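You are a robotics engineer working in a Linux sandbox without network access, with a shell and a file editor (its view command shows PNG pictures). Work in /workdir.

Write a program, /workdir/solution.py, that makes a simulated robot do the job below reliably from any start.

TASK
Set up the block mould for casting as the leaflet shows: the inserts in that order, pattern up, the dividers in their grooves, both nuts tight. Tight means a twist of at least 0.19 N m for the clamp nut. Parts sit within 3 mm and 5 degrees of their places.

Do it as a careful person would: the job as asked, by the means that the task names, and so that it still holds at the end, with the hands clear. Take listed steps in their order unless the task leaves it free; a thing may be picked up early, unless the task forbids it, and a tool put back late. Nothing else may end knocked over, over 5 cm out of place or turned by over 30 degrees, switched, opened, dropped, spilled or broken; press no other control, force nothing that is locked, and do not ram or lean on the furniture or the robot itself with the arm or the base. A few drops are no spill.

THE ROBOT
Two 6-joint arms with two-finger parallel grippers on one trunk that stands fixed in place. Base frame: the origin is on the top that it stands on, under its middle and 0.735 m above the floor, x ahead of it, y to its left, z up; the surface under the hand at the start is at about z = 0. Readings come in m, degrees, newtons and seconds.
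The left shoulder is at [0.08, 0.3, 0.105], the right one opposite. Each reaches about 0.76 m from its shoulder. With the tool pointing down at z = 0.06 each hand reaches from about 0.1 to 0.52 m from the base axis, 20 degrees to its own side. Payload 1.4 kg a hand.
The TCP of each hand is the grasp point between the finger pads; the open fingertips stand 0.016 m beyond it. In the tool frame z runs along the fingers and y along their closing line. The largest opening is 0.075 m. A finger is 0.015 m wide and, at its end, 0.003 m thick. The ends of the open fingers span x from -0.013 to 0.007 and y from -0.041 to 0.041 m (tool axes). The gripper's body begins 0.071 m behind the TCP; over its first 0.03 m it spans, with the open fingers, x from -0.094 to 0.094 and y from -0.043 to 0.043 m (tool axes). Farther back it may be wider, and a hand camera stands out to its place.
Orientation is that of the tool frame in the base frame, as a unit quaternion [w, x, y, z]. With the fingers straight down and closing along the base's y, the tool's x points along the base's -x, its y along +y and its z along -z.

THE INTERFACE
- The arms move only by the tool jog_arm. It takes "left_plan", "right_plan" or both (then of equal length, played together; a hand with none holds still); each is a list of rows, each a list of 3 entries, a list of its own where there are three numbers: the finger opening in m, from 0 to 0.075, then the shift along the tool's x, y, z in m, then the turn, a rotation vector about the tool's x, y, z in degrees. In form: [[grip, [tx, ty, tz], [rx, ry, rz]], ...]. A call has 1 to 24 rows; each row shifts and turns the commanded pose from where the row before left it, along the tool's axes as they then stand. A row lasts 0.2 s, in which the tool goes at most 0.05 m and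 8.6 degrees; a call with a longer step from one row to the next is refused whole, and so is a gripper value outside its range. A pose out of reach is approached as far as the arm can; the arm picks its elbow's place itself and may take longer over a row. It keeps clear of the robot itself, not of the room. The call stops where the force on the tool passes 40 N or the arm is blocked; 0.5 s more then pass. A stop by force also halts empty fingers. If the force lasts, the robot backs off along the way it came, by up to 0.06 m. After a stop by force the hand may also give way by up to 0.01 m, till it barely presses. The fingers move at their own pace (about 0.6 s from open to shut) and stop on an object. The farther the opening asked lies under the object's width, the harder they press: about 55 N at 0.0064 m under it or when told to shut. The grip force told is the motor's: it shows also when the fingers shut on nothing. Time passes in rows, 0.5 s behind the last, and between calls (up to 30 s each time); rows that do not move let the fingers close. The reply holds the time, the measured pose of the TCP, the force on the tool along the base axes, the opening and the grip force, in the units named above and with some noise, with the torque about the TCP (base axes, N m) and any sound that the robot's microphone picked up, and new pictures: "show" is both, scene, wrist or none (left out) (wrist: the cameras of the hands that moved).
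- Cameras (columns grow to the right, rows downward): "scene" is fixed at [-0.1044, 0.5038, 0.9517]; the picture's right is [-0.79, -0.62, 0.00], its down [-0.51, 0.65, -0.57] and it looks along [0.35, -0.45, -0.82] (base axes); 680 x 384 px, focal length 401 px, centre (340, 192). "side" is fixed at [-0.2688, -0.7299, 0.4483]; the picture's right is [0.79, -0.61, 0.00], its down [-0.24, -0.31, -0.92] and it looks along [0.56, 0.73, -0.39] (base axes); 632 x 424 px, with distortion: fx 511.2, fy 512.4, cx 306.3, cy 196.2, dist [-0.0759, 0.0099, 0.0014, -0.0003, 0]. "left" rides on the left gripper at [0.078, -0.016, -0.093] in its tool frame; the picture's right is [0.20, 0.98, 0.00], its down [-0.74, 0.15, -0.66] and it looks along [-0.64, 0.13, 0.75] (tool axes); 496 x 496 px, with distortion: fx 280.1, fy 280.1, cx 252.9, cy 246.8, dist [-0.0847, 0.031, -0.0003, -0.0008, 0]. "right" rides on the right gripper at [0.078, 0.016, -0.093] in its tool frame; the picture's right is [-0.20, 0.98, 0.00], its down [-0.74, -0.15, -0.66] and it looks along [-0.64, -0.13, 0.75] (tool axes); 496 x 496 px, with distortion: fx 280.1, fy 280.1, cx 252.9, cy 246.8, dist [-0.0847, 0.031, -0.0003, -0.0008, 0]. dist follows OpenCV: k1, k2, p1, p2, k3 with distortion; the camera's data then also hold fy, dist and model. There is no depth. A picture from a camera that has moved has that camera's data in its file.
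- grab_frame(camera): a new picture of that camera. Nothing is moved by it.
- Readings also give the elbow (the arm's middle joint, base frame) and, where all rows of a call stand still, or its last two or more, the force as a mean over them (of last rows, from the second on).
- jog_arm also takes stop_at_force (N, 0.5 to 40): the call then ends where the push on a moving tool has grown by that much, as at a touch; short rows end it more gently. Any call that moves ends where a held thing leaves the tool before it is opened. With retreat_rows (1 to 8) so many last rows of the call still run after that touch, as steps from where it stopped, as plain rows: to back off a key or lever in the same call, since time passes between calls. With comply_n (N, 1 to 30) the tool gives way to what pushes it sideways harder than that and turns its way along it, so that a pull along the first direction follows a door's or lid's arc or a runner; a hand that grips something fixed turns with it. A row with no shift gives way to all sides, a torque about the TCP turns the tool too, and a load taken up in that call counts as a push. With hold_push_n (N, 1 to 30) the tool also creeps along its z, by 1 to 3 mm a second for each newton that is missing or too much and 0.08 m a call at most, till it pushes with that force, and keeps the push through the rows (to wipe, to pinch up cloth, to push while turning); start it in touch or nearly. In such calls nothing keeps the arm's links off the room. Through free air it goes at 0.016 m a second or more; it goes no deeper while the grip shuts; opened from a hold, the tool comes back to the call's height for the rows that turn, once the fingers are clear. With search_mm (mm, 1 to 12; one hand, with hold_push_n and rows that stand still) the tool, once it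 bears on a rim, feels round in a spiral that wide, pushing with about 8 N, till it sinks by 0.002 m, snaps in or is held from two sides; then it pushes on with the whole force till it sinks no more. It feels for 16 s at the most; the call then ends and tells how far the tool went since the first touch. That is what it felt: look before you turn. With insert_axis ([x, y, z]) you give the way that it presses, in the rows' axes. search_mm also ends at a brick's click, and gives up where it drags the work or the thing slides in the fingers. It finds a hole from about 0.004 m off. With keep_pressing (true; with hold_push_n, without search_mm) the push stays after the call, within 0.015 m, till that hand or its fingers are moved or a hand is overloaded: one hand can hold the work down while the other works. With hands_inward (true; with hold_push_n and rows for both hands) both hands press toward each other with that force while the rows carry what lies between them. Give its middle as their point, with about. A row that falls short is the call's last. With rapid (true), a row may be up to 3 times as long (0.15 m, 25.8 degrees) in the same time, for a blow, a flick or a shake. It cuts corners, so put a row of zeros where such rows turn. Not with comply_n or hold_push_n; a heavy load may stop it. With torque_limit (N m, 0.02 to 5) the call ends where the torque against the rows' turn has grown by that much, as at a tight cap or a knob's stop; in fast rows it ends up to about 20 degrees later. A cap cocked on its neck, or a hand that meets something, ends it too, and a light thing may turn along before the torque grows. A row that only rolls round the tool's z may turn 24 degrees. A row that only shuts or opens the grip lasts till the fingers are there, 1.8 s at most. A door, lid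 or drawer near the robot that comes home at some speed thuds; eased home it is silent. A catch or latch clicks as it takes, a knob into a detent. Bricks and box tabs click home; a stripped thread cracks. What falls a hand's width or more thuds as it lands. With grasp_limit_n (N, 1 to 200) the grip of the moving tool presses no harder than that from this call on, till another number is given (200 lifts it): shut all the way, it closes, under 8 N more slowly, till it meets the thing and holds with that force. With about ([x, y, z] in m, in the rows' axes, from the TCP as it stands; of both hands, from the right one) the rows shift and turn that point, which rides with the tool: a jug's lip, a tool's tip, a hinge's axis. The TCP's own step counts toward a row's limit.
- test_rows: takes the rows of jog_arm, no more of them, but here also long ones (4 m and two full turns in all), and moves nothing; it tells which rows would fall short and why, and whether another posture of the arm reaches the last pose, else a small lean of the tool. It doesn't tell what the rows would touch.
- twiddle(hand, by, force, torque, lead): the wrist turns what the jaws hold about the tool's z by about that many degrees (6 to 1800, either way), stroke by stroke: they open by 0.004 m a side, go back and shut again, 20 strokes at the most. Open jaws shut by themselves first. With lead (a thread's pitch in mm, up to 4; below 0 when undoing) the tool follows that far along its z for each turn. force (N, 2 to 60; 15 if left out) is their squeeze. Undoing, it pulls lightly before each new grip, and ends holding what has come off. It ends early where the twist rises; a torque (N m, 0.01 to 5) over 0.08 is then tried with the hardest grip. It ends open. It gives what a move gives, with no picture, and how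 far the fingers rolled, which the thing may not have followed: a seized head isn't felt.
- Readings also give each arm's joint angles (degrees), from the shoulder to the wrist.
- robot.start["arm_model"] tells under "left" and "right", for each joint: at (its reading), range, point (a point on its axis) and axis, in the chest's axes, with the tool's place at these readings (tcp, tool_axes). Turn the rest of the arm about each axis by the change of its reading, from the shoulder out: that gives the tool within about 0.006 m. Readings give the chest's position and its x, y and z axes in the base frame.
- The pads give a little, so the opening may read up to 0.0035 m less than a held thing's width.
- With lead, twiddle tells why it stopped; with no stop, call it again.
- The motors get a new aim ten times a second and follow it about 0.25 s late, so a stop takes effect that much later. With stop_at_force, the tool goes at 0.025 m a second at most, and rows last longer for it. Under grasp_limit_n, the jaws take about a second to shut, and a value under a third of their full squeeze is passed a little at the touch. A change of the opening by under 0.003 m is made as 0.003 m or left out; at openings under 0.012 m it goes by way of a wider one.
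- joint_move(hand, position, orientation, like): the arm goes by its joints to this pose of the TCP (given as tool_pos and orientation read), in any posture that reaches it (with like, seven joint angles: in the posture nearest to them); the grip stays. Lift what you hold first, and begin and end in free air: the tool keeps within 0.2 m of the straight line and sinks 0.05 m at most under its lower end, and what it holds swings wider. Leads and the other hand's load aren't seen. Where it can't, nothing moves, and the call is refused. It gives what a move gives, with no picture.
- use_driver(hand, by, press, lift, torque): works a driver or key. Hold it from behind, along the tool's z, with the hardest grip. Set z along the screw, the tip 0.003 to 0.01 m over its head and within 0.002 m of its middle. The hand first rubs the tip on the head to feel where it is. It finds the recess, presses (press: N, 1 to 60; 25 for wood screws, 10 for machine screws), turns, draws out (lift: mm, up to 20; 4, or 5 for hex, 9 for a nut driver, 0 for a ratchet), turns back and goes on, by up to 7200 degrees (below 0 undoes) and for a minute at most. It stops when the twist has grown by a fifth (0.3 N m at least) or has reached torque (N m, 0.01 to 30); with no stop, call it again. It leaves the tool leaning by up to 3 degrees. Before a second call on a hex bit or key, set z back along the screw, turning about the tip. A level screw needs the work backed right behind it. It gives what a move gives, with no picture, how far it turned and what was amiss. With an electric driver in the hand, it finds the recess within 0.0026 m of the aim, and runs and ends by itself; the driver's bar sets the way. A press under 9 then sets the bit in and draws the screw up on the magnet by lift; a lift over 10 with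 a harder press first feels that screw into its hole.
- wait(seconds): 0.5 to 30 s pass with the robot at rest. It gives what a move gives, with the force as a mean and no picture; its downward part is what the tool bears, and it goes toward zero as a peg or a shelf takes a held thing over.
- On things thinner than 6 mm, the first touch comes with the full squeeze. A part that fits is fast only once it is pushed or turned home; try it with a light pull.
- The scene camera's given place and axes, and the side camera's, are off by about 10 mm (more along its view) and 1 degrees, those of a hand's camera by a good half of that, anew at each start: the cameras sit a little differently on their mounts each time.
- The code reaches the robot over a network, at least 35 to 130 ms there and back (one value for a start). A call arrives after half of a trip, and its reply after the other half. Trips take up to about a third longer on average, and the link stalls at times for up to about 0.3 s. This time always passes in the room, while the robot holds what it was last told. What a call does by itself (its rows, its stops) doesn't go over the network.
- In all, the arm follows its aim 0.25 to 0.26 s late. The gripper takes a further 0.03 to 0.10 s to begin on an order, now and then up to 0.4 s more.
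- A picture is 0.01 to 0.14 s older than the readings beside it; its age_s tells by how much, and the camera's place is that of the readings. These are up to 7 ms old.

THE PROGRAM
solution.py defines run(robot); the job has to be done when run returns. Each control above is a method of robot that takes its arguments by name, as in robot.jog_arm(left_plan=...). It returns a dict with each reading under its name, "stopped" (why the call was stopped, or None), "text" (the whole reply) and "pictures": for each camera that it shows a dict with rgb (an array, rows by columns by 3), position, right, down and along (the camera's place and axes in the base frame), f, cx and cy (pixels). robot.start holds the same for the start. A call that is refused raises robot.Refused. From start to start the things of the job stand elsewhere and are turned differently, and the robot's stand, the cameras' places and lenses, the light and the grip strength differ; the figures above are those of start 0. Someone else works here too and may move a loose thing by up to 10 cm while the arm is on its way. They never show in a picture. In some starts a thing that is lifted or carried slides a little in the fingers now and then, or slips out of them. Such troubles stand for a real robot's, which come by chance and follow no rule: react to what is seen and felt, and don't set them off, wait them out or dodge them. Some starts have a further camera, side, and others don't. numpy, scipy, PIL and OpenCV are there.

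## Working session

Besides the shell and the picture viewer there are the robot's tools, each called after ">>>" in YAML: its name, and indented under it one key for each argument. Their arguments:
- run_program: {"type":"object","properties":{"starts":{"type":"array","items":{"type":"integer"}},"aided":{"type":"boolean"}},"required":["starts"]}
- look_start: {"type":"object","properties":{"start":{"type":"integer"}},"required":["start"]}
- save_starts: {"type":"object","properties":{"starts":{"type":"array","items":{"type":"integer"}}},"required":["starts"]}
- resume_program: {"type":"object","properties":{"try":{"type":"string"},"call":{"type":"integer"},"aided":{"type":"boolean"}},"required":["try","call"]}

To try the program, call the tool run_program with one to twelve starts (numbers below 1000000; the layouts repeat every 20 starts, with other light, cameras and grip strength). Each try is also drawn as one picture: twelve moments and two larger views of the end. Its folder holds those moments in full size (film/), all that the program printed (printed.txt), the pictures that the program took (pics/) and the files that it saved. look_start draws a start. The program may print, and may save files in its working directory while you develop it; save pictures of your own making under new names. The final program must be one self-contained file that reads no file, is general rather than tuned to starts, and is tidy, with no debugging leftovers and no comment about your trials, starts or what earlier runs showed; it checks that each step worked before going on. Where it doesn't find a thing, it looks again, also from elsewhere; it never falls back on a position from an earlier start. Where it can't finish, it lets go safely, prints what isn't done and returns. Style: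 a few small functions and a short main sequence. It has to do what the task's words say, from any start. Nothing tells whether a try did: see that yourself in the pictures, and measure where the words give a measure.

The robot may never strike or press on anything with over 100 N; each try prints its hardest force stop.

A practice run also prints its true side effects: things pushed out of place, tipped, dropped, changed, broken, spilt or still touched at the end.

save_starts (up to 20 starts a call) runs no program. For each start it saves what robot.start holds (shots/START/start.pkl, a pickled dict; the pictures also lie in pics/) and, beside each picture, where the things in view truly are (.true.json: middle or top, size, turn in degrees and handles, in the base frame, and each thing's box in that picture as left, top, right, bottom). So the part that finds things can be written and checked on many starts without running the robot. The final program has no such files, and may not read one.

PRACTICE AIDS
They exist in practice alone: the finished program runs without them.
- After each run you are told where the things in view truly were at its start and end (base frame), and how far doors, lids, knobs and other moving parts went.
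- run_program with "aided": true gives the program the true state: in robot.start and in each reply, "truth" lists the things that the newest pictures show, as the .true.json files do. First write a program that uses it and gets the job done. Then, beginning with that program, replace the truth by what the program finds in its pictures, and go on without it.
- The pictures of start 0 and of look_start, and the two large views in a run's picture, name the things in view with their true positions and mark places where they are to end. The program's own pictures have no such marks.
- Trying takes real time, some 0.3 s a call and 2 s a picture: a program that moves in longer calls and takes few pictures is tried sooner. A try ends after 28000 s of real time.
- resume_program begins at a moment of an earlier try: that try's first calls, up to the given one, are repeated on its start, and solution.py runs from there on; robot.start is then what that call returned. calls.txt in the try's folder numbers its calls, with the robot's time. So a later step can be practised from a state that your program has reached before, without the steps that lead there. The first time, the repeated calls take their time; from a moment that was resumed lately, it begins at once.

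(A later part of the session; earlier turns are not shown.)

View /workdir/runs/034_start121/film.png

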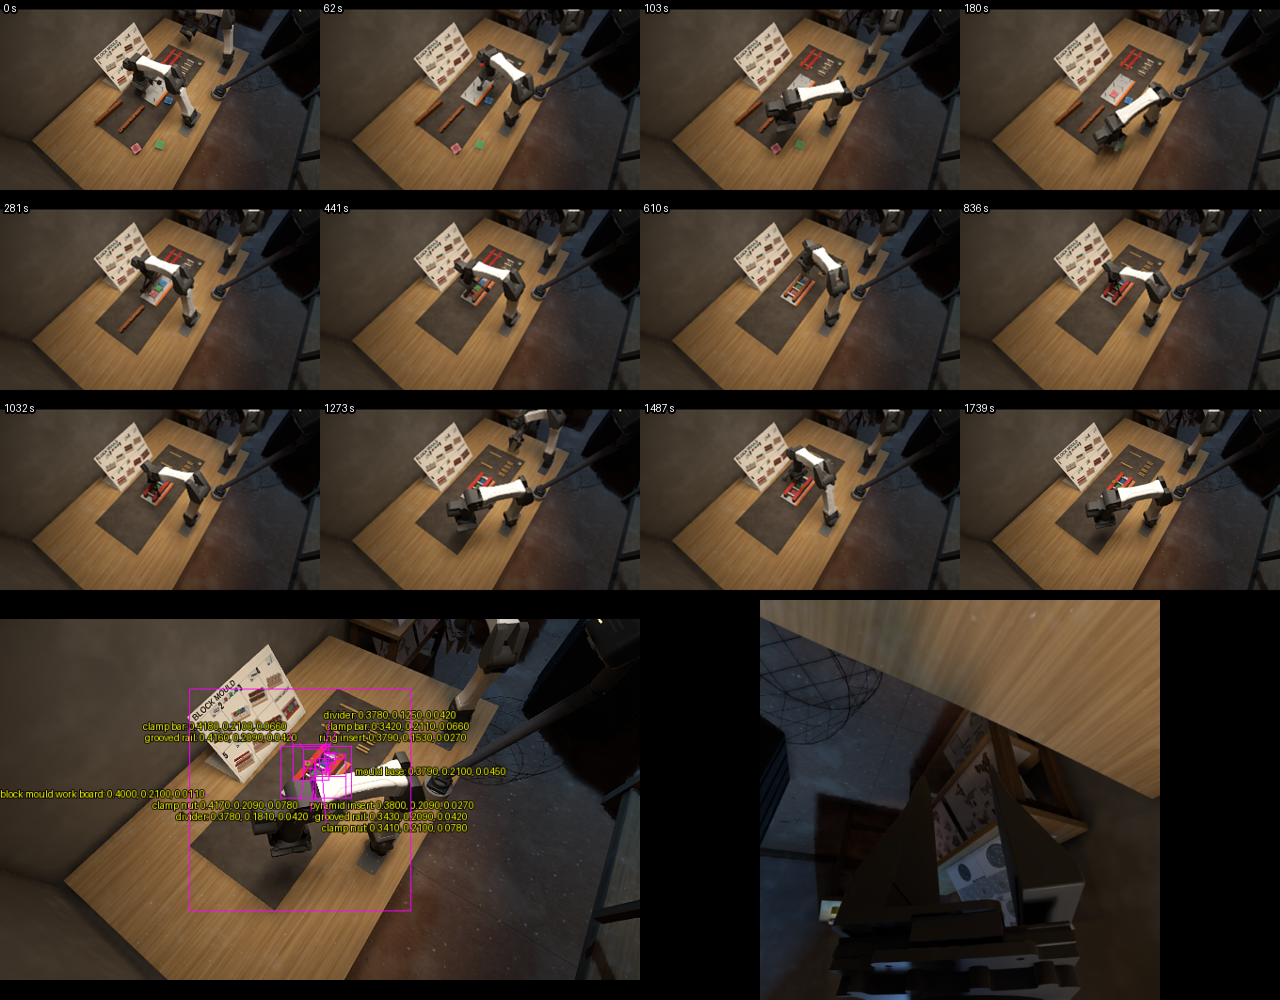

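>>> run_program:
  starts: [142,146,148,149,152,154,155,159,141,160,167,170]

```text
start 142: the program ran to its end; ended at 1568 s after 865 calls; force stops 0; side effects: none; picture: runs/036_start142/film.png
truly, at the start (base frame, m): flower insert middle [0.163, 0.191, 0.01], turned -86.0 degrees; pyramid insert middle [0.227, 0.343, 0.019], turned -43.0 degrees; ring insert middle [0.216, 0.429, 0.018], turned -146.0 degrees; grooved rail middle [0.405, 0.275, 0.029], turned -104.0 degrees; clamp bar middle [0.43, -0.29, 0.021], turned -91.0 degrees; grooved rail middle [0.561, 0.309, 0.029], turned -101.0 degrees; clamp bar middle [0.49, -0.29, 0.021], turned -89.0 degrees; divider middle [0.31, -0.205, 0.029], turned -90.0 degrees; divider middle [0.31, -0.25, 0.029], turned -90.0 degrees; divider middle [0.31, -0.295, 0.029], turned -90.0 degrees; divider middle [0.31, -0.34, 0.029], turned -90.0 degrees; clamp nut middle [0.222, -0.371, 0.017], turned -88.0 degrees; clamp nut middle [0.342, -0.4, 0.017], turned -90.0 degrees; mould base middle [0.38, 0.01, 0.045], turned -90.0 degrees; block mould work board middle [0.4, 0.01, 0.011], turned -90.0 degrees; leaflet middle [0.705, 0.01, 0.133], turned -90.0 degrees
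truly, at the end (base frame, m): flower insert middle [0.381, 0.067, 0.027], turned 180.0 degrees; pyramid insert middle [0.38, 0.011, 0.027], turned 0.0 degrees; ring insert middle [0.38, -0.045, 0.027], turned -90.0 degrees; grooved rail middle [0.416, 0.011, 0.042], turned 90.0 degrees; clamp bar middle [0.418, 0.009, 0.066], turned -90.0 degrees; grooved rail middle [0.343, 0.011, 0.042], turned -90.0 degrees; clamp bar middle [0.49, -0.29, 0.021], turned -89.0 degrees; divider middle [0.38, 0.095, 0.042], turned -90.0 degrees; divider middle [0.38, 0.039, 0.042], turned -90.0 degrees; divider middle [0.38, -0.073, 0.042], turned -90.0 degrees; divider middle [0.379, -0.017, 0.042], turned -90.0 degrees; clamp nut middle [0.222, -0.371, 0.017], turned -88.0 degrees; clamp nut middle [0.342, -0.4, 0.017], turned -90.0 degrees
Another attempt at the ring insert: the ring insert is not where it was.
Another attempt at the ring insert: the ring insert is not where it was.
Another attempt at the rail: the rail is not in the fingers.
Another attempt at the rail: the rail is not in the fingers.
Another attempt at the clamp bar: the clamp bar cannot be reached.
Another attempt at the clamp bar: the clamp bar cannot be reached.
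Another attempt at the clamp bar: the clamp bar cannot be reached.
Another attempt at the clamp bar: the clamp bar cannot be reached.
Another attempt at the clamp bar: the clamp bar cannot be reached.
Another attempt at the clamp bar: the clamp bar cannot be reached.
Another attempt at the clamp bar: the clamp bar cannot be reached.
Another attempt at the clamp bar: the clamp bar cannot be reached.
Another attempt at the clamp bar: the clamp bar cannot be reached.
Another attempt at the clamp bar: the clamp bar cannot be reached.
Another attempt at the clamp bar: the clamp bar cannot be reached.
Another attempt at the clamp bar: the clamp bar cannot be reached.
Another attempt at the clamp bar: the clamp bar cannot be reached.
Stopped: the clamp bar could not be placed. Not done: seating a clamp bar, seating a nut, seating a nut, tightening a nut, tightening a nut.

start 146: the program ran to its end; ended at 1694 s after 1005 calls; force stops 0; side effects: none; picture: runs/036_start146/film.png
truly, at the start (base frame, m): flower insert middle [0.263, 0.05, 0.019], turned 117.0 degrees; pyramid insert middle [0.127, 0.111, 0.01], turned -106.0 degrees; ring insert middle [0.217, 0.312, 0.018], turned 162.0 degrees; grooved rail middle [0.558, 0.231, 0.029], turned -95.0 degrees; clamp bar middle [0.43, -0.39, 0.021], turned -91.0 degrees; grooved rail middle [0.488, 0.155, 0.029], turned 88.0 degrees; clamp bar middle [0.49, -0.39, 0.021], turned -89.0 degrees; divider middle [0.31, -0.305, 0.029], turned -90.0 degrees; divider middle [0.31, -0.35, 0.029], turned -90.0 degrees; divider middle [0.31, -0.395, 0.029], turned -90.0 degrees; divider middle [0.31, -0.44, 0.029], turned -90.0 degrees; clamp nut middle [0.306, -0.257, 0.017], turned 5.0 degrees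; clamp nut middle [0.367, -0.339, 0.017], turned -97.0 degrees; block mould work board middle [0.4, -0.09, 0.011], turned -90.0 degrees; mould base middle [0.38, -0.09, 0.045], turned -90.0 degrees; leaflet middle [0.698, -0.129, 0.133], turned -89.0 degrees
truly, at the end (base frame, m): flower insert middle [0.38, -0.034, 0.027], turned 90.0 degrees; pyramid insert middle [0.38, -0.09, 0.027], turned -180.0 degrees; ring insert middle [0.38, -0.145, 0.027], turned 0.0 degrees; grooved rail middle [0.343, -0.089, 0.042], turned -90.0 degrees; clamp bar middle [0.342, -0.09, 0.066], turned 90.0 degrees; grooved rail middle [0.416, -0.089, 0.042], turned 90.0 degrees; clamp bar middle [0.417, -0.089, 0.066], turned 90.0 degrees; divider middle [0.379, -0.062, 0.042], turned -90.0 degrees; divider middle [0.379, -0.173, 0.042], turned -90.0 degrees; divider middle [0.38, -0.006, 0.042], turned -90.0 degrees; divider middle [0.378, -0.117, 0.042], turned -90.0 degrees; clamp nut middle [0.418, -0.09, 0.078], turned -53.0 degrees; clamp nut middle [0.342, -0.09, 0.078], turned -77.0 degrees
Another attempt at the clamp bar: the way is not clear.
Another attempt at the nut: the way is not clear.
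The mould is set up.

start 148: the program ran to its end; ended at 1678 s after 1031 calls; force stops 0; side effects: none; picture: runs/036_start148/film.png
truly, at the start (base frame, m): flower insert middle [0.277, 0.255, 0.019], turned -13.0 degrees; pyramid insert middle [0.197, 0.481, 0.019], turned 20.0 degrees; ring insert middle [0.207, 0.036, 0.019], turned -93.0 degrees; grooved rail middle [0.352, 0.355, 0.029], turned -89.0 degrees; clamp bar middle [0.38, -0.24, 0.021], turned -91.0 degrees; grooved rail middle [0.448, 0.345, 0.029], turned -79.0 degrees; clamp bar middle [0.44, -0.24, 0.021], turned -89.0 degrees; divider middle [0.26, -0.155, 0.029], turned -90.0 degrees; divider middle [0.26, -0.2, 0.029], turned -90.0 degrees; divider middle [0.26, -0.245, 0.029], turned -90.0 degrees; divider middle [0.26, -0.29, 0.029], turned -90.0 degrees; clamp nut middle [0.146, -0.357, 0.013], turned -99.0 degrees; clamp nut middle [0.39, -0.4, 0.01], turned -10.0 degrees; mould base middle [0.33, 0.06, 0.045], turned -90.0 degrees; block mould work board middle [0.35, 0.06, 0.011], turned -90.0 degrees; leaflet middle [0.656, 0.045, 0.133], turned -90.0 degrees
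truly, at the end (base frame, m): flower insert middle [0.331, 0.116, 0.027], turned -90.0 degrees; pyramid insert middle [0.33, 0.06, 0.027], turned 0.0 degrees; ring insert middle [0.33, 0.004, 0.027], turned -90.0 degrees; grooved rail middle [0.366, 0.06, 0.042], turned 90.0 degrees; clamp bar middle [0.368, 0.06, 0.066], turned -90.0 degrees; grooved rail middle [0.293, 0.06, 0.042], turned -90.0 degrees; clamp bar middle [0.292, 0.06, 0.066], turned -90.0 degrees; divider middle [0.331, 0.144, 0.042], turned -90.0 degrees; divider middle [0.33, 0.088, 0.042], turned -90.0 degrees; divider middle [0.33, -0.024, 0.042], turned -90.0 degrees; divider middle [0.33, 0.032, 0.042], turned -90.0 degrees; clamp nut middle [0.291, 0.423, 0.017], turned -24.0 degrees; clamp nut middle [0.368, 0.06, 0.084], turned 112.0 degrees
Another attempt at the rail: the way is not clear.
Another attempt at the nut: the nut cannot be reached.
Another attempt at the nut: the nut cannot be reached.
Stopped: the nut could not be placed. Not done: seating a nut, tightening a nut, tightening a nut.

start 149: the program ran to its end; ended at 1411 s after 852 calls; force stops 0; side effects: none; picture: runs/036_start149/film.png
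truly, at the start (base frame, m): flower insert middle [0.224, 0.365, 0.019], turned 9.0 degrees; pyramid insert middle [0.221, 0.477, 0.019], turned -32.0 degrees; ring insert middle [0.209, 0.243, 0.016], turned -169.0 degrees; grooved rail middle [0.425, 0.399, 0.029], turned -94.0 degrees; clamp bar middle [0.43, -0.24, 0.021], turned -91.0 degrees; grooved rail middle [0.567, 0.343, 0.029], turned -23.0 degrees; clamp bar middle [0.49, -0.24, 0.021], turned -89.0 degrees; divider middle [0.31, -0.155, 0.029], turned -90.0 degrees; divider middle [0.31, -0.2, 0.029], turned -90.0 degrees; divider middle [0.31, -0.245, 0.029], turned -90.0 degrees; divider middle [0.31, -0.29, 0.029], turned -90.0 degrees; clamp nut middle [0.221, -0.4, 0.01], turned 97.0 degrees; clamp nut middle [0.381, -0.331, 0.017], turned 138.0 degrees; mould base middle [0.38, 0.06, 0.045], turned -90.0 degrees; block mould work board middle [0.4, 0.06, 0.011], turned -90.0 degrees; leaflet middle [0.705, 0.06, 0.133], turned -90.0 degrees
truly, at the end (base frame, m): flower insert middle [0.382, 0.116, 0.027], turned 180.0 degrees; pyramid insert middle [0.381, 0.06, 0.027], turned 0.0 degrees; ring insert middle [0.381, 0.004, 0.027], turned 90.0 degrees; grooved rail middle [0.417, 0.059, 0.042], turned 90.0 degrees; clamp bar middle [0.418, 0.059, 0.066], turned -90.0 degrees; grooved rail middle [0.344, 0.06, 0.042], turned -90.0 degrees; clamp bar middle [0.343, 0.06, 0.066], turned -90.0 degrees; divider middle [0.382, 0.144, 0.042], turned -90.0 degrees; divider middle [0.382, 0.088, 0.042], turned -90.0 degrees; divider middle [0.381, 0.032, 0.042], turned -90.0 degrees; divider middle [0.38, -0.025, 0.042], turned -90.0 degrees; clamp nut middle [0.343, 0.06, 0.078], turned -177.0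 degrees; clamp nut middle [0.419, 0.06, 0.078], turned 4.0 degrees
The mould is set up.

start 152: the program ran to its end; ended at 1438 s after 870 calls; force stops 0; side effects: none; picture: runs/036_start152/film.png
truly, at the start (base frame, m): flower insert middle [0.216, 0.362, 0.018], turned -37.0 degrees; pyramid insert middle [0.207, 0.279, 0.016], turned -11.0 degrees; ring insert middle [0.192, 0.189, 0.014], turned 137.0 degrees; grooved rail middle [0.378, 0.376, 0.029], turned 100.0 degrees; clamp bar middle [0.43, -0.34, 0.021], turned -91.0 degrees; grooved rail middle [0.568, 0.246, 0.029], turned 22.0 degrees; clamp bar middle [0.49, -0.34, 0.021], turned -89.0 degrees; divider middle [0.31, -0.255, 0.029], turned -90.0 degrees; divider middle [0.31, -0.3, 0.029], turned -90.0 degrees; divider middle [0.31, -0.345, 0.029], turned -90.0 degrees; divider middle [0.31, -0.39, 0.029], turned -90.0 degrees; clamp nut middle [0.282, -0.151, 0.017], turned -95.0 degrees; clamp nut middle [0.364, -0.499, 0.011], turned 59.0 degrees; block mould work board middle [0.4, -0.04, 0.011], turned -90.0 degrees; mould base middle [0.38, -0.04, 0.045], turned -90.0 degrees; leaflet middle [0.7, -0.057, 0.133], turned -92.0 degrees
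truly, at the end (base frame, m): flower insert middle [0.38, 0.016, 0.027], turned 180.0 degrees; pyramid insert middle [0.38, -0.04, 0.027], turned -90.0 degrees; ring insert middle [0.38, -0.096, 0.027], turned 0.0 degrees; grooved rail middle [0.416, -0.04, 0.042], turned 90.0 degrees; clamp bar middle [0.342, -0.04, 0.066], turned -90.0 degrees; grooved rail middle [0.343, -0.039, 0.042], turned -90.0 degrees; clamp bar middle [0.417, -0.04, 0.066], turned 90.0 degrees; divider middle [0.378, -0.012, 0.042], turned -90.0 degrees; divider middle [0.379, -0.124, 0.042], turned -90.0 degrees; divider middle [0.378, -0.068, 0.042], turned -90.0 degrees; divider middle [0.379, 0.044, 0.042], turned -90.0 degrees; clamp nut middle [0.341, -0.04, 0.078], turned -121.0 degrees; clamp nut middle [0.417, -0.04, 0.078], turned 143.0 degrees
Another attempt at the nut: the fingers met something.
The mould is set up.

start 154: the program ran to its end; ended at 1413 s after 1069 calls; force stops 0; side effects: none; picture: runs/036_start154/film.png
truly, at the start (base frame, m): flower insert middle [0.176, 0.491, 0.019], turned -179.0 degrees; pyramid insert middle [0.15, 0.338, 0.014], turned 93.0 degrees; ring insert middle [0.203, 0.051, 0.019], turned 122.0 degrees; grooved rail middle [0.316, 0.39, 0.029], turned 39.0 degrees; clamp bar middle [0.38, -0.24, 0.021], turned -91.0 degrees; grooved rail middle [0.497, 0.377, 0.029], turned 91.0 degrees; clamp bar middle [0.44, -0.24, 0.021], turned -89.0 degrees; divider middle [0.26, -0.155, 0.029], turned -90.0 degrees; divider middle [0.26, -0.2, 0.029], turned -90.0 degrees; divider middle [0.26, -0.245, 0.029], turned -90.0 degrees; divider middle [0.26, -0.29, 0.029], turned -90.0 degrees; clamp nut middle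 [0.201, -0.379, 0.017], turned 77.0 degrees; clamp nut middle [0.294, -0.399, 0.012], turned -42.0 degrees; mould base middle [0.33, 0.06, 0.045], turned -90.0 degrees; block mould work board middle [0.35, 0.06, 0.011], turned -90.0 degrees; leaflet middle [0.657, 0.094, 0.133], turned -90.0 degrees
truly, at the end (base frame, m): flower insert middle [0.331, 0.117, 0.027], turned 0.0 degrees; pyramid insert middle [0.331, 0.062, 0.027], turned 180.0 degrees; ring insert middle [0.33, 0.006, 0.027], turned 90.0 degrees; grooved rail middle [0.294, 0.062, 0.042], turned -90.0 degrees; clamp bar middle [0.368, 0.061, 0.066], turned -90.0 degrees; grooved rail middle [0.367, 0.062, 0.042], turned 90.0 degrees; clamp bar middle [0.293, 0.062, 0.066], turned -90.0 degrees; divider middle [0.331, 0.145, 0.042], turned -90.0 degrees; divider middle [0.331, 0.089, 0.042], turned -90.0 degrees; divider middle [0.329, -0.022, 0.042], turned -89.0 degrees; divider middle [0.33, 0.034, 0.042], turned -90.0 degrees; clamp nut middle [0.292, 0.061, 0.078], turned 174.0 degrees; clamp nut middle [0.368, 0.061, 0.078], turned 7.0 degrees
Another attempt at the pyramid insert: the way is not clear.
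Another attempt at the clamp bar: the way is not clear.
The mould is set up.

start 155: the program ran to its end; ended at 1365 s after 793 calls; force stops 0; side effects: none; picture: runs/036_start155/film.png
truly, at the start (base frame, m): flower insert middle [0.327, 0.254, 0.019], turned 32.0 degrees; pyramid insert middle [0.226, 0.339, 0.019], turned 80.0 degrees; ring insert middle [0.245, -0.106, 0.019], turned -124.0 degrees; grooved rail middle [0.402, 0.255, 0.029], turned -89.0 degrees; clamp bar middle [0.43, -0.34, 0.021], turned -91.0 degrees; grooved rail middle [0.514, 0.199, 0.029], turned 130.0 degrees; clamp bar middle [0.49, -0.34, 0.021], turned -89.0 degrees; divider middle [0.31, -0.255, 0.029], turned -90.0 degrees; divider middle [0.31, -0.3, 0.029], turned -90.0 degrees; divider middle [0.31, -0.345, 0.029], turned -90.0 degrees; divider middle [0.31, -0.39, 0.029], turned -90.0 degrees; clamp nut middle [0.223, -0.513, 0.013], turned 6.0 degrees; clamp nut middle [0.447, -0.486, 0.017], turned -76.0 degrees; block mould work board middle [0.4, -0.04, 0.011], turned -90.0 degrees; mould base middle [0.38, -0.04, 0.045], turned -90.0 degrees; leaflet middle [0.707, -0.075, 0.133], turned -90.0 degrees
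truly, at the end (base frame, m): flower insert middle [0.38, 0.016, 0.027], turned 0.0 degrees; pyramid insert middle [0.38, -0.04, 0.027], turned 90.0 degrees; ring insert middle [0.38, -0.096, 0.027], turned 180.0 degrees; grooved rail middle [0.343, -0.04, 0.042], turned -90.0 degrees; clamp bar middle [0.342, -0.04, 0.066], turned -90.0 degrees; grooved rail middle [0.416, -0.041, 0.042], turned 90.0 degrees; clamp bar middle [0.418, -0.039, 0.066], turned 90.0 degrees; divider middle [0.38, -0.124, 0.042], turned -91.0 degrees; divider middle [0.379, -0.068, 0.042], turned -91.0 degrees; divider middle [0.38, -0.012, 0.042], turned -90.0 degrees; divider middle [0.38, 0.044, 0.042], turned -91.0 degrees; clamp nut middle [0.341, -0.04, 0.078], turned 88.0 degrees; clamp nut middle [0.417, -0.04, 0.078], turned 55.0 degrees
Another attempt at the pyramid insert: the way is not clear.
Another attempt at the ring insert: the way is not clear.
The mould is set up.

start 159: the program ran to its end; ended at 1330 s after 838 calls; force stops 0; side effects: none; picture: runs/036_start159/film.png
truly, at the start (base frame, m): flower insert middle [0.259, 0.256, 0.019], turned 99.0 degrees; pyramid insert middle [0.333, 0.341, 0.019], turned 173.0 degrees; ring insert middle [0.125, 0.092, 0.01], turned 170.0 degrees; grooved rail middle [0.417, 0.248, 0.029], turned 73.0 degrees; clamp bar middle [0.43, -0.39, 0.021], turned -91.0 degrees; grooved rail middle [0.533, 0.209, 0.029], turned 116.0 degrees; clamp bar middle [0.49, -0.39, 0.021], turned -89.0 degrees; divider middle [0.31, -0.305, 0.029], turned -90.0 degrees; divider middle [0.31, -0.35, 0.029], turned -90.0 degrees; divider middle [0.31, -0.395, 0.029], turned -90.0 degrees; divider middle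 [0.31, -0.44, 0.029], turned -90.0 degrees; clamp nut middle [0.318, -0.509, 0.017], turned -58.0 degrees; clamp nut middle [0.374, -0.394, 0.017], turned -42.0 degrees; block mould work board middle [0.4, -0.09, 0.011], turned -90.0 degrees; mould base middle [0.38, -0.09, 0.045], turned -90.0 degrees; leaflet middle [0.714, -0.106, 0.133], turned -90.0 degrees
truly, at the end (base frame, m): flower insert middle [0.379, -0.034, 0.027], turned 0.0 degrees; pyramid insert middle [0.379, -0.09, 0.027], turned 180.0 degrees; ring insert middle [0.379, -0.146, 0.027], turned 90.0 degrees; grooved rail middle [0.342, -0.09, 0.042], turned -90.0 degrees; clamp bar middle [0.341, -0.09, 0.066], turned 90.0 degrees; grooved rail middle [0.415, -0.091, 0.042], turned 90.0 degrees; clamp bar middle [0.416, -0.091, 0.066], turned 90.0 degrees; divider middle [0.379, -0.006, 0.042], turned -91.0 degrees; divider middle [0.379, -0.175, 0.042], turned -91.0 degrees; divider middle [0.379, -0.062, 0.042], turned -91.0 degrees; divider middle [0.379, -0.118, 0.042], turned -91.0 degrees; clamp nut middle [0.417, -0.09, 0.078], turned 175.0 degrees; clamp nut middle [0.341, -0.09, 0.078], turned 179.0 degrees
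The mould is set up.

start 141: the program ran to its end; ended at 1380 s after 824 calls; force stops 0; side effects: none; picture: runs/036_start141/film.png
truly, at the start (base frame, m): flower insert middle [0.246, 0.635, 0.019], turned -19.0 degrees; pyramid insert middle [0.142, 0.534, 0.01], turned -73.0 degrees; ring insert middle [0.264, 0.25, 0.019], turned 15.0 degrees; grooved rail middle [0.544, 0.554, 0.029], turned -98.0 degrees; clamp bar middle [0.43, -0.09, 0.021], turned -91.0 degrees; grooved rail middle [0.385, 0.502, 0.029], turned 86.0 degrees; clamp bar middle [0.49, -0.09, 0.021], turned -89.0 degrees; divider middle [0.31, -0.005, 0.029], turned -90.0 degrees; divider middle [0.31, -0.05, 0.029], turned -90.0 degrees; divider middle [0.31, -0.095, 0.029], turned -90.0 degrees; divider middle [0.31, -0.14, 0.029], turned -90.0 degrees; clamp nut middle [0.242, -0.176, 0.017], turned -152.0 degrees; clamp nut middle [0.342, -0.238, 0.017], turned 124.0 degrees; mould base middle [0.38, 0.21, 0.045], turned -90.0 degrees; block mould work board middle [0.4, 0.21, 0.011], turned -90.0 degrees; leaflet middle [0.701, 0.168, 0.133], turned -87.0 degrees
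truly, at the end (base frame, m): flower insert middle [0.38, 0.267, 0.027], turned -90.0 degrees; pyramid insert middle [0.38, 0.21, 0.027], turned 180.0 degrees; ring insert middle [0.38, 0.154, 0.027], turned 0.0 degrees; grooved rail middle [0.416, 0.21, 0.042], turned 90.0 degrees; clamp bar middle [0.418, 0.211, 0.066], turned -90.0 degrees; grooved rail middle [0.343, 0.21, 0.042], turned -90.0 degrees; clamp bar middle [0.341, 0.211, 0.066], turned -90.0 degrees; divider middle [0.38, 0.295, 0.042], turned -90.0 degrees; divider middle [0.38, 0.238, 0.042], turned -90.0 degrees; divider middle [0.38, 0.182, 0.042], turned -90.0 degrees; divider middle [0.379, 0.126, 0.042], turned -90.0 degrees; clamp nut middle [0.342, 0.211, 0.078], turned -151.0 degrees; clamp nut middle [0.418, 0.211, 0.078], turned 84.0 degrees; mould base middle [0.38, 0.211, 0.045], turned -90.0 degrees; block mould work board middle [0.4, 0.21, 0.011], turned -90.0 degrees
Another attempt at the nut: a pose is out of reach.
The mould is set up.

start 160: the program ran to its end; ended at 1609 s after 977 calls; force stops 0; side effects: none; picture: runs/036_start160/film.png
truly, at the start (base frame, m): flower insert middle [0.171, 0.205, 0.019], turned -82.0 degrees; pyramid insert middle [0.162, 0.373, 0.017], turned 146.0 degrees; ring insert middle [0.15, -0.075, 0.014], turned 90.0 degrees; grooved rail middle [0.341, 0.423, 0.029], turned -85.0 degrees; clamp bar middle [0.38, -0.29, 0.021], turned -91.0 degrees; grooved rail middle [0.506, 0.352, 0.029], turned 165.0 degrees; clamp bar middle [0.44, -0.29, 0.021], turned -89.0 degrees; divider middle [0.26, -0.205, 0.029], turned -90.0 degrees; divider middle [0.26, -0.25, 0.029], turned -90.0 degrees; divider middle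 [0.26, -0.295, 0.029], turned -90.0 degrees; divider middle [0.26, -0.34, 0.029], turned -90.0 degrees; clamp nut middle [0.16, -0.415, 0.01], turned 81.0 degrees; clamp nut middle [0.355, -0.449, 0.011], turned -164.0 degrees; mould base middle [0.33, 0.01, 0.045], turned -90.0 degrees; block mould work board middle [0.35, 0.01, 0.011], turned -90.0 degrees; leaflet middle [0.653, -0.005, 0.133], turned -90.0 degrees
truly, at the end (base frame, m): flower insert middle [0.328, 0.066, 0.027], turned -180.0 degrees; pyramid insert middle [0.329, 0.011, 0.027], turned -180.0 degrees; ring insert middle [0.329, -0.046, 0.027], turned 90.0 degrees; grooved rail middle [0.292, 0.01, 0.042], turned -90.0 degrees; clamp bar middle [0.366, 0.011, 0.066], turned -90.0 degrees; grooved rail middle [0.364, 0.01, 0.042], turned 90.0 degrees; clamp bar middle [0.29, 0.01, 0.066], turned -90.0 degrees; divider middle [0.329, 0.094, 0.042], turned -90.0 degrees; divider middle [0.329, -0.073, 0.042], turned -90.0 degrees; divider middle [0.328, 0.038, 0.042], turned -90.0 degrees; divider middle [0.329, -0.018, 0.042], turned -90.0 degrees; clamp nut middle [0.29, 0.01, 0.078], turned -9.0 degrees; clamp nut middle [0.366, 0.01, 0.078], turned -83.0 degrees
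Another attempt at the ring insert: the way is not clear.
The mould is set up.

start 167: the program ran to its end; ended at 1537 s after 921 calls; force stops 0; side effects: none; picture: runs/036_start167/film.png
truly, at the start (base frame, m): flower insert middle [0.228, 0.5, 0.019], turned 36.0 degrees; pyramid insert middle [0.167, 0.325, 0.018], turned 155.0 degrees; ring insert middle [0.199, 0.125, 0.019], turned 173.0 degrees; grooved rail middle [0.333, 0.451, 0.029], turned -104.0 degrees; clamp bar middle [0.38, -0.14, 0.021], turned -91.0 degrees; grooved rail middle [0.498, 0.492, 0.029], turned 90.0 degrees; clamp bar middle [0.44, -0.14, 0.021], turned -89.0 degrees; divider middle [0.26, -0.055, 0.029], turned -90.0 degrees; divider middle [0.26, -0.1, 0.029], turned -90.0 degrees; divider middle [0.26, -0.145, 0.029], turned -90.0 degrees; divider middle [0.26, -0.19, 0.029], turned -90.0 degrees; clamp nut middle [0.092, 0.04, 0.008], turned -4.0 degrees; clamp nut middle [0.399, -0.302, 0.011], turned 177.0 degrees; mould base middle [0.33, 0.16, 0.045], turned -90.0 degrees; block mould work board middle [0.35, 0.16, 0.011], turned -90.0 degrees; leaflet middle [0.648, 0.065, 0.133], turned -89.0 degrees
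truly, at the end (base frame, m): flower insert middle [0.331, 0.218, 0.027], turned 180.0 degrees; pyramid insert middle [0.33, 0.162, 0.027], turned 180.0 degrees; ring insert middle [0.331, 0.105, 0.027], turned 90.0 degrees; grooved rail middle [0.366, 0.161, 0.042], turned 90.0 degrees; clamp bar middle [0.369, 0.161, 0.066], turned -90.0 degrees; grooved rail middle [0.294, 0.161, 0.042], turned -90.0 degrees; clamp bar middle [0.292, 0.16, 0.066], turned -90.0 degrees; divider middle [0.33, 0.189, 0.042], turned -90.0 degrees; divider middle [0.331, 0.245, 0.042], turned -90.0 degrees; divider middle [0.331, 0.134, 0.042], turned -90.0 degrees; divider middle [0.331, 0.077, 0.042], turned -90.0 degrees; clamp nut middle [0.368, 0.161, 0.078], turned 21.0 degrees; clamp nut middle [0.292, 0.161, 0.078], turned -93.0 degrees; mould base middle [0.33, 0.161, 0.045], turned -90.0 degrees; block mould work board middle [0.35, 0.16, 0.011], turned -90.0 degrees
Another attempt at the rail: the way is not clear.
Another attempt at the rail: the way is not clear.
Another attempt at the nut: the fingers met something.
Another attempt at the nut: the fingers met something.
The mould is set up.

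start 170: the program ran to its end; ended at 1446 s after 993 calls; force stops 0; side effects: none; picture: runs/036_start170/film.png
truly, at the start (base frame, m): flower insert middle [0.272, 0.506, 0.019], turned 50.0 degrees; pyramid insert middle [0.177, 0.547, 0.019], turned 117.0 degrees; ring insert middle [0.212, 0.037, 0.019], turned 41.0 degrees; grooved rail middle [0.352, 0.405, 0.029], turned -89.0 degrees; clamp bar middle [0.38, -0.19, 0.021], turned -91.0 degrees; grooved rail middle [0.411, 0.372, 0.029], turned 94.0 degrees; clamp bar middle [0.44, -0.19, 0.021], turned -89.0 degrees; divider middle [0.26, -0.105, 0.029], turned -90.0 degrees; divider middle [0.26, -0.15, 0.029], turned -90.0 degrees; divider middle [0.26, -0.195, 0.029], turned -90.0 degrees; divider middle [0.26, -0.24, 0.029], turned -90.0 degrees; clamp nut middle [0.206, -0.278, 0.017], turned -95.0 degrees; clamp nut middle [0.377, -0.334, 0.017], turned -54.0 degrees; mould base middle [0.33, 0.11, 0.045], turned -90.0 degrees; block mould work board middle [0.35, 0.11, 0.011], turned -90.0 degrees; leaflet middle [0.652, 0.069, 0.133], turned -89.0 degrees
truly, at the end (base frame, m): flower insert middle [0.331, 0.167, 0.027], turned -90.0 degrees; pyramid insert middle [0.331, 0.111, 0.027], turned 89.0 degrees; ring insert middle [0.33, 0.055, 0.027], turned 0.0 degrees; grooved rail middle [0.367, 0.11, 0.042], turned 90.0 degrees; clamp bar middle [0.292, 0.11, 0.066], turned -90.0 degrees; grooved rail middle [0.294, 0.111, 0.042], turned -90.0 degrees; clamp bar middle [0.369, 0.11, 0.066], turned -90.0 degrees; divider middle [0.33, 0.195, 0.042], turned -91.0 degrees; divider middle [0.33, 0.139, 0.042], turned -91.0 degrees; divider middle [0.33,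 0.083, 0.042], turned -91.0 degrees; divider middle [0.33, 0.027, 0.042], turned -90.0 degrees; clamp nut middle [0.292, 0.111, 0.078], turned -141.0 degrees; clamp nut middle [0.368, 0.111, 0.078], turned 42.0 degrees; mould base middle [0.33, 0.111, 0.045], turned -90.0 degrees
Another attempt at the nut: a pose is out of reach.
The mould is set up.
```

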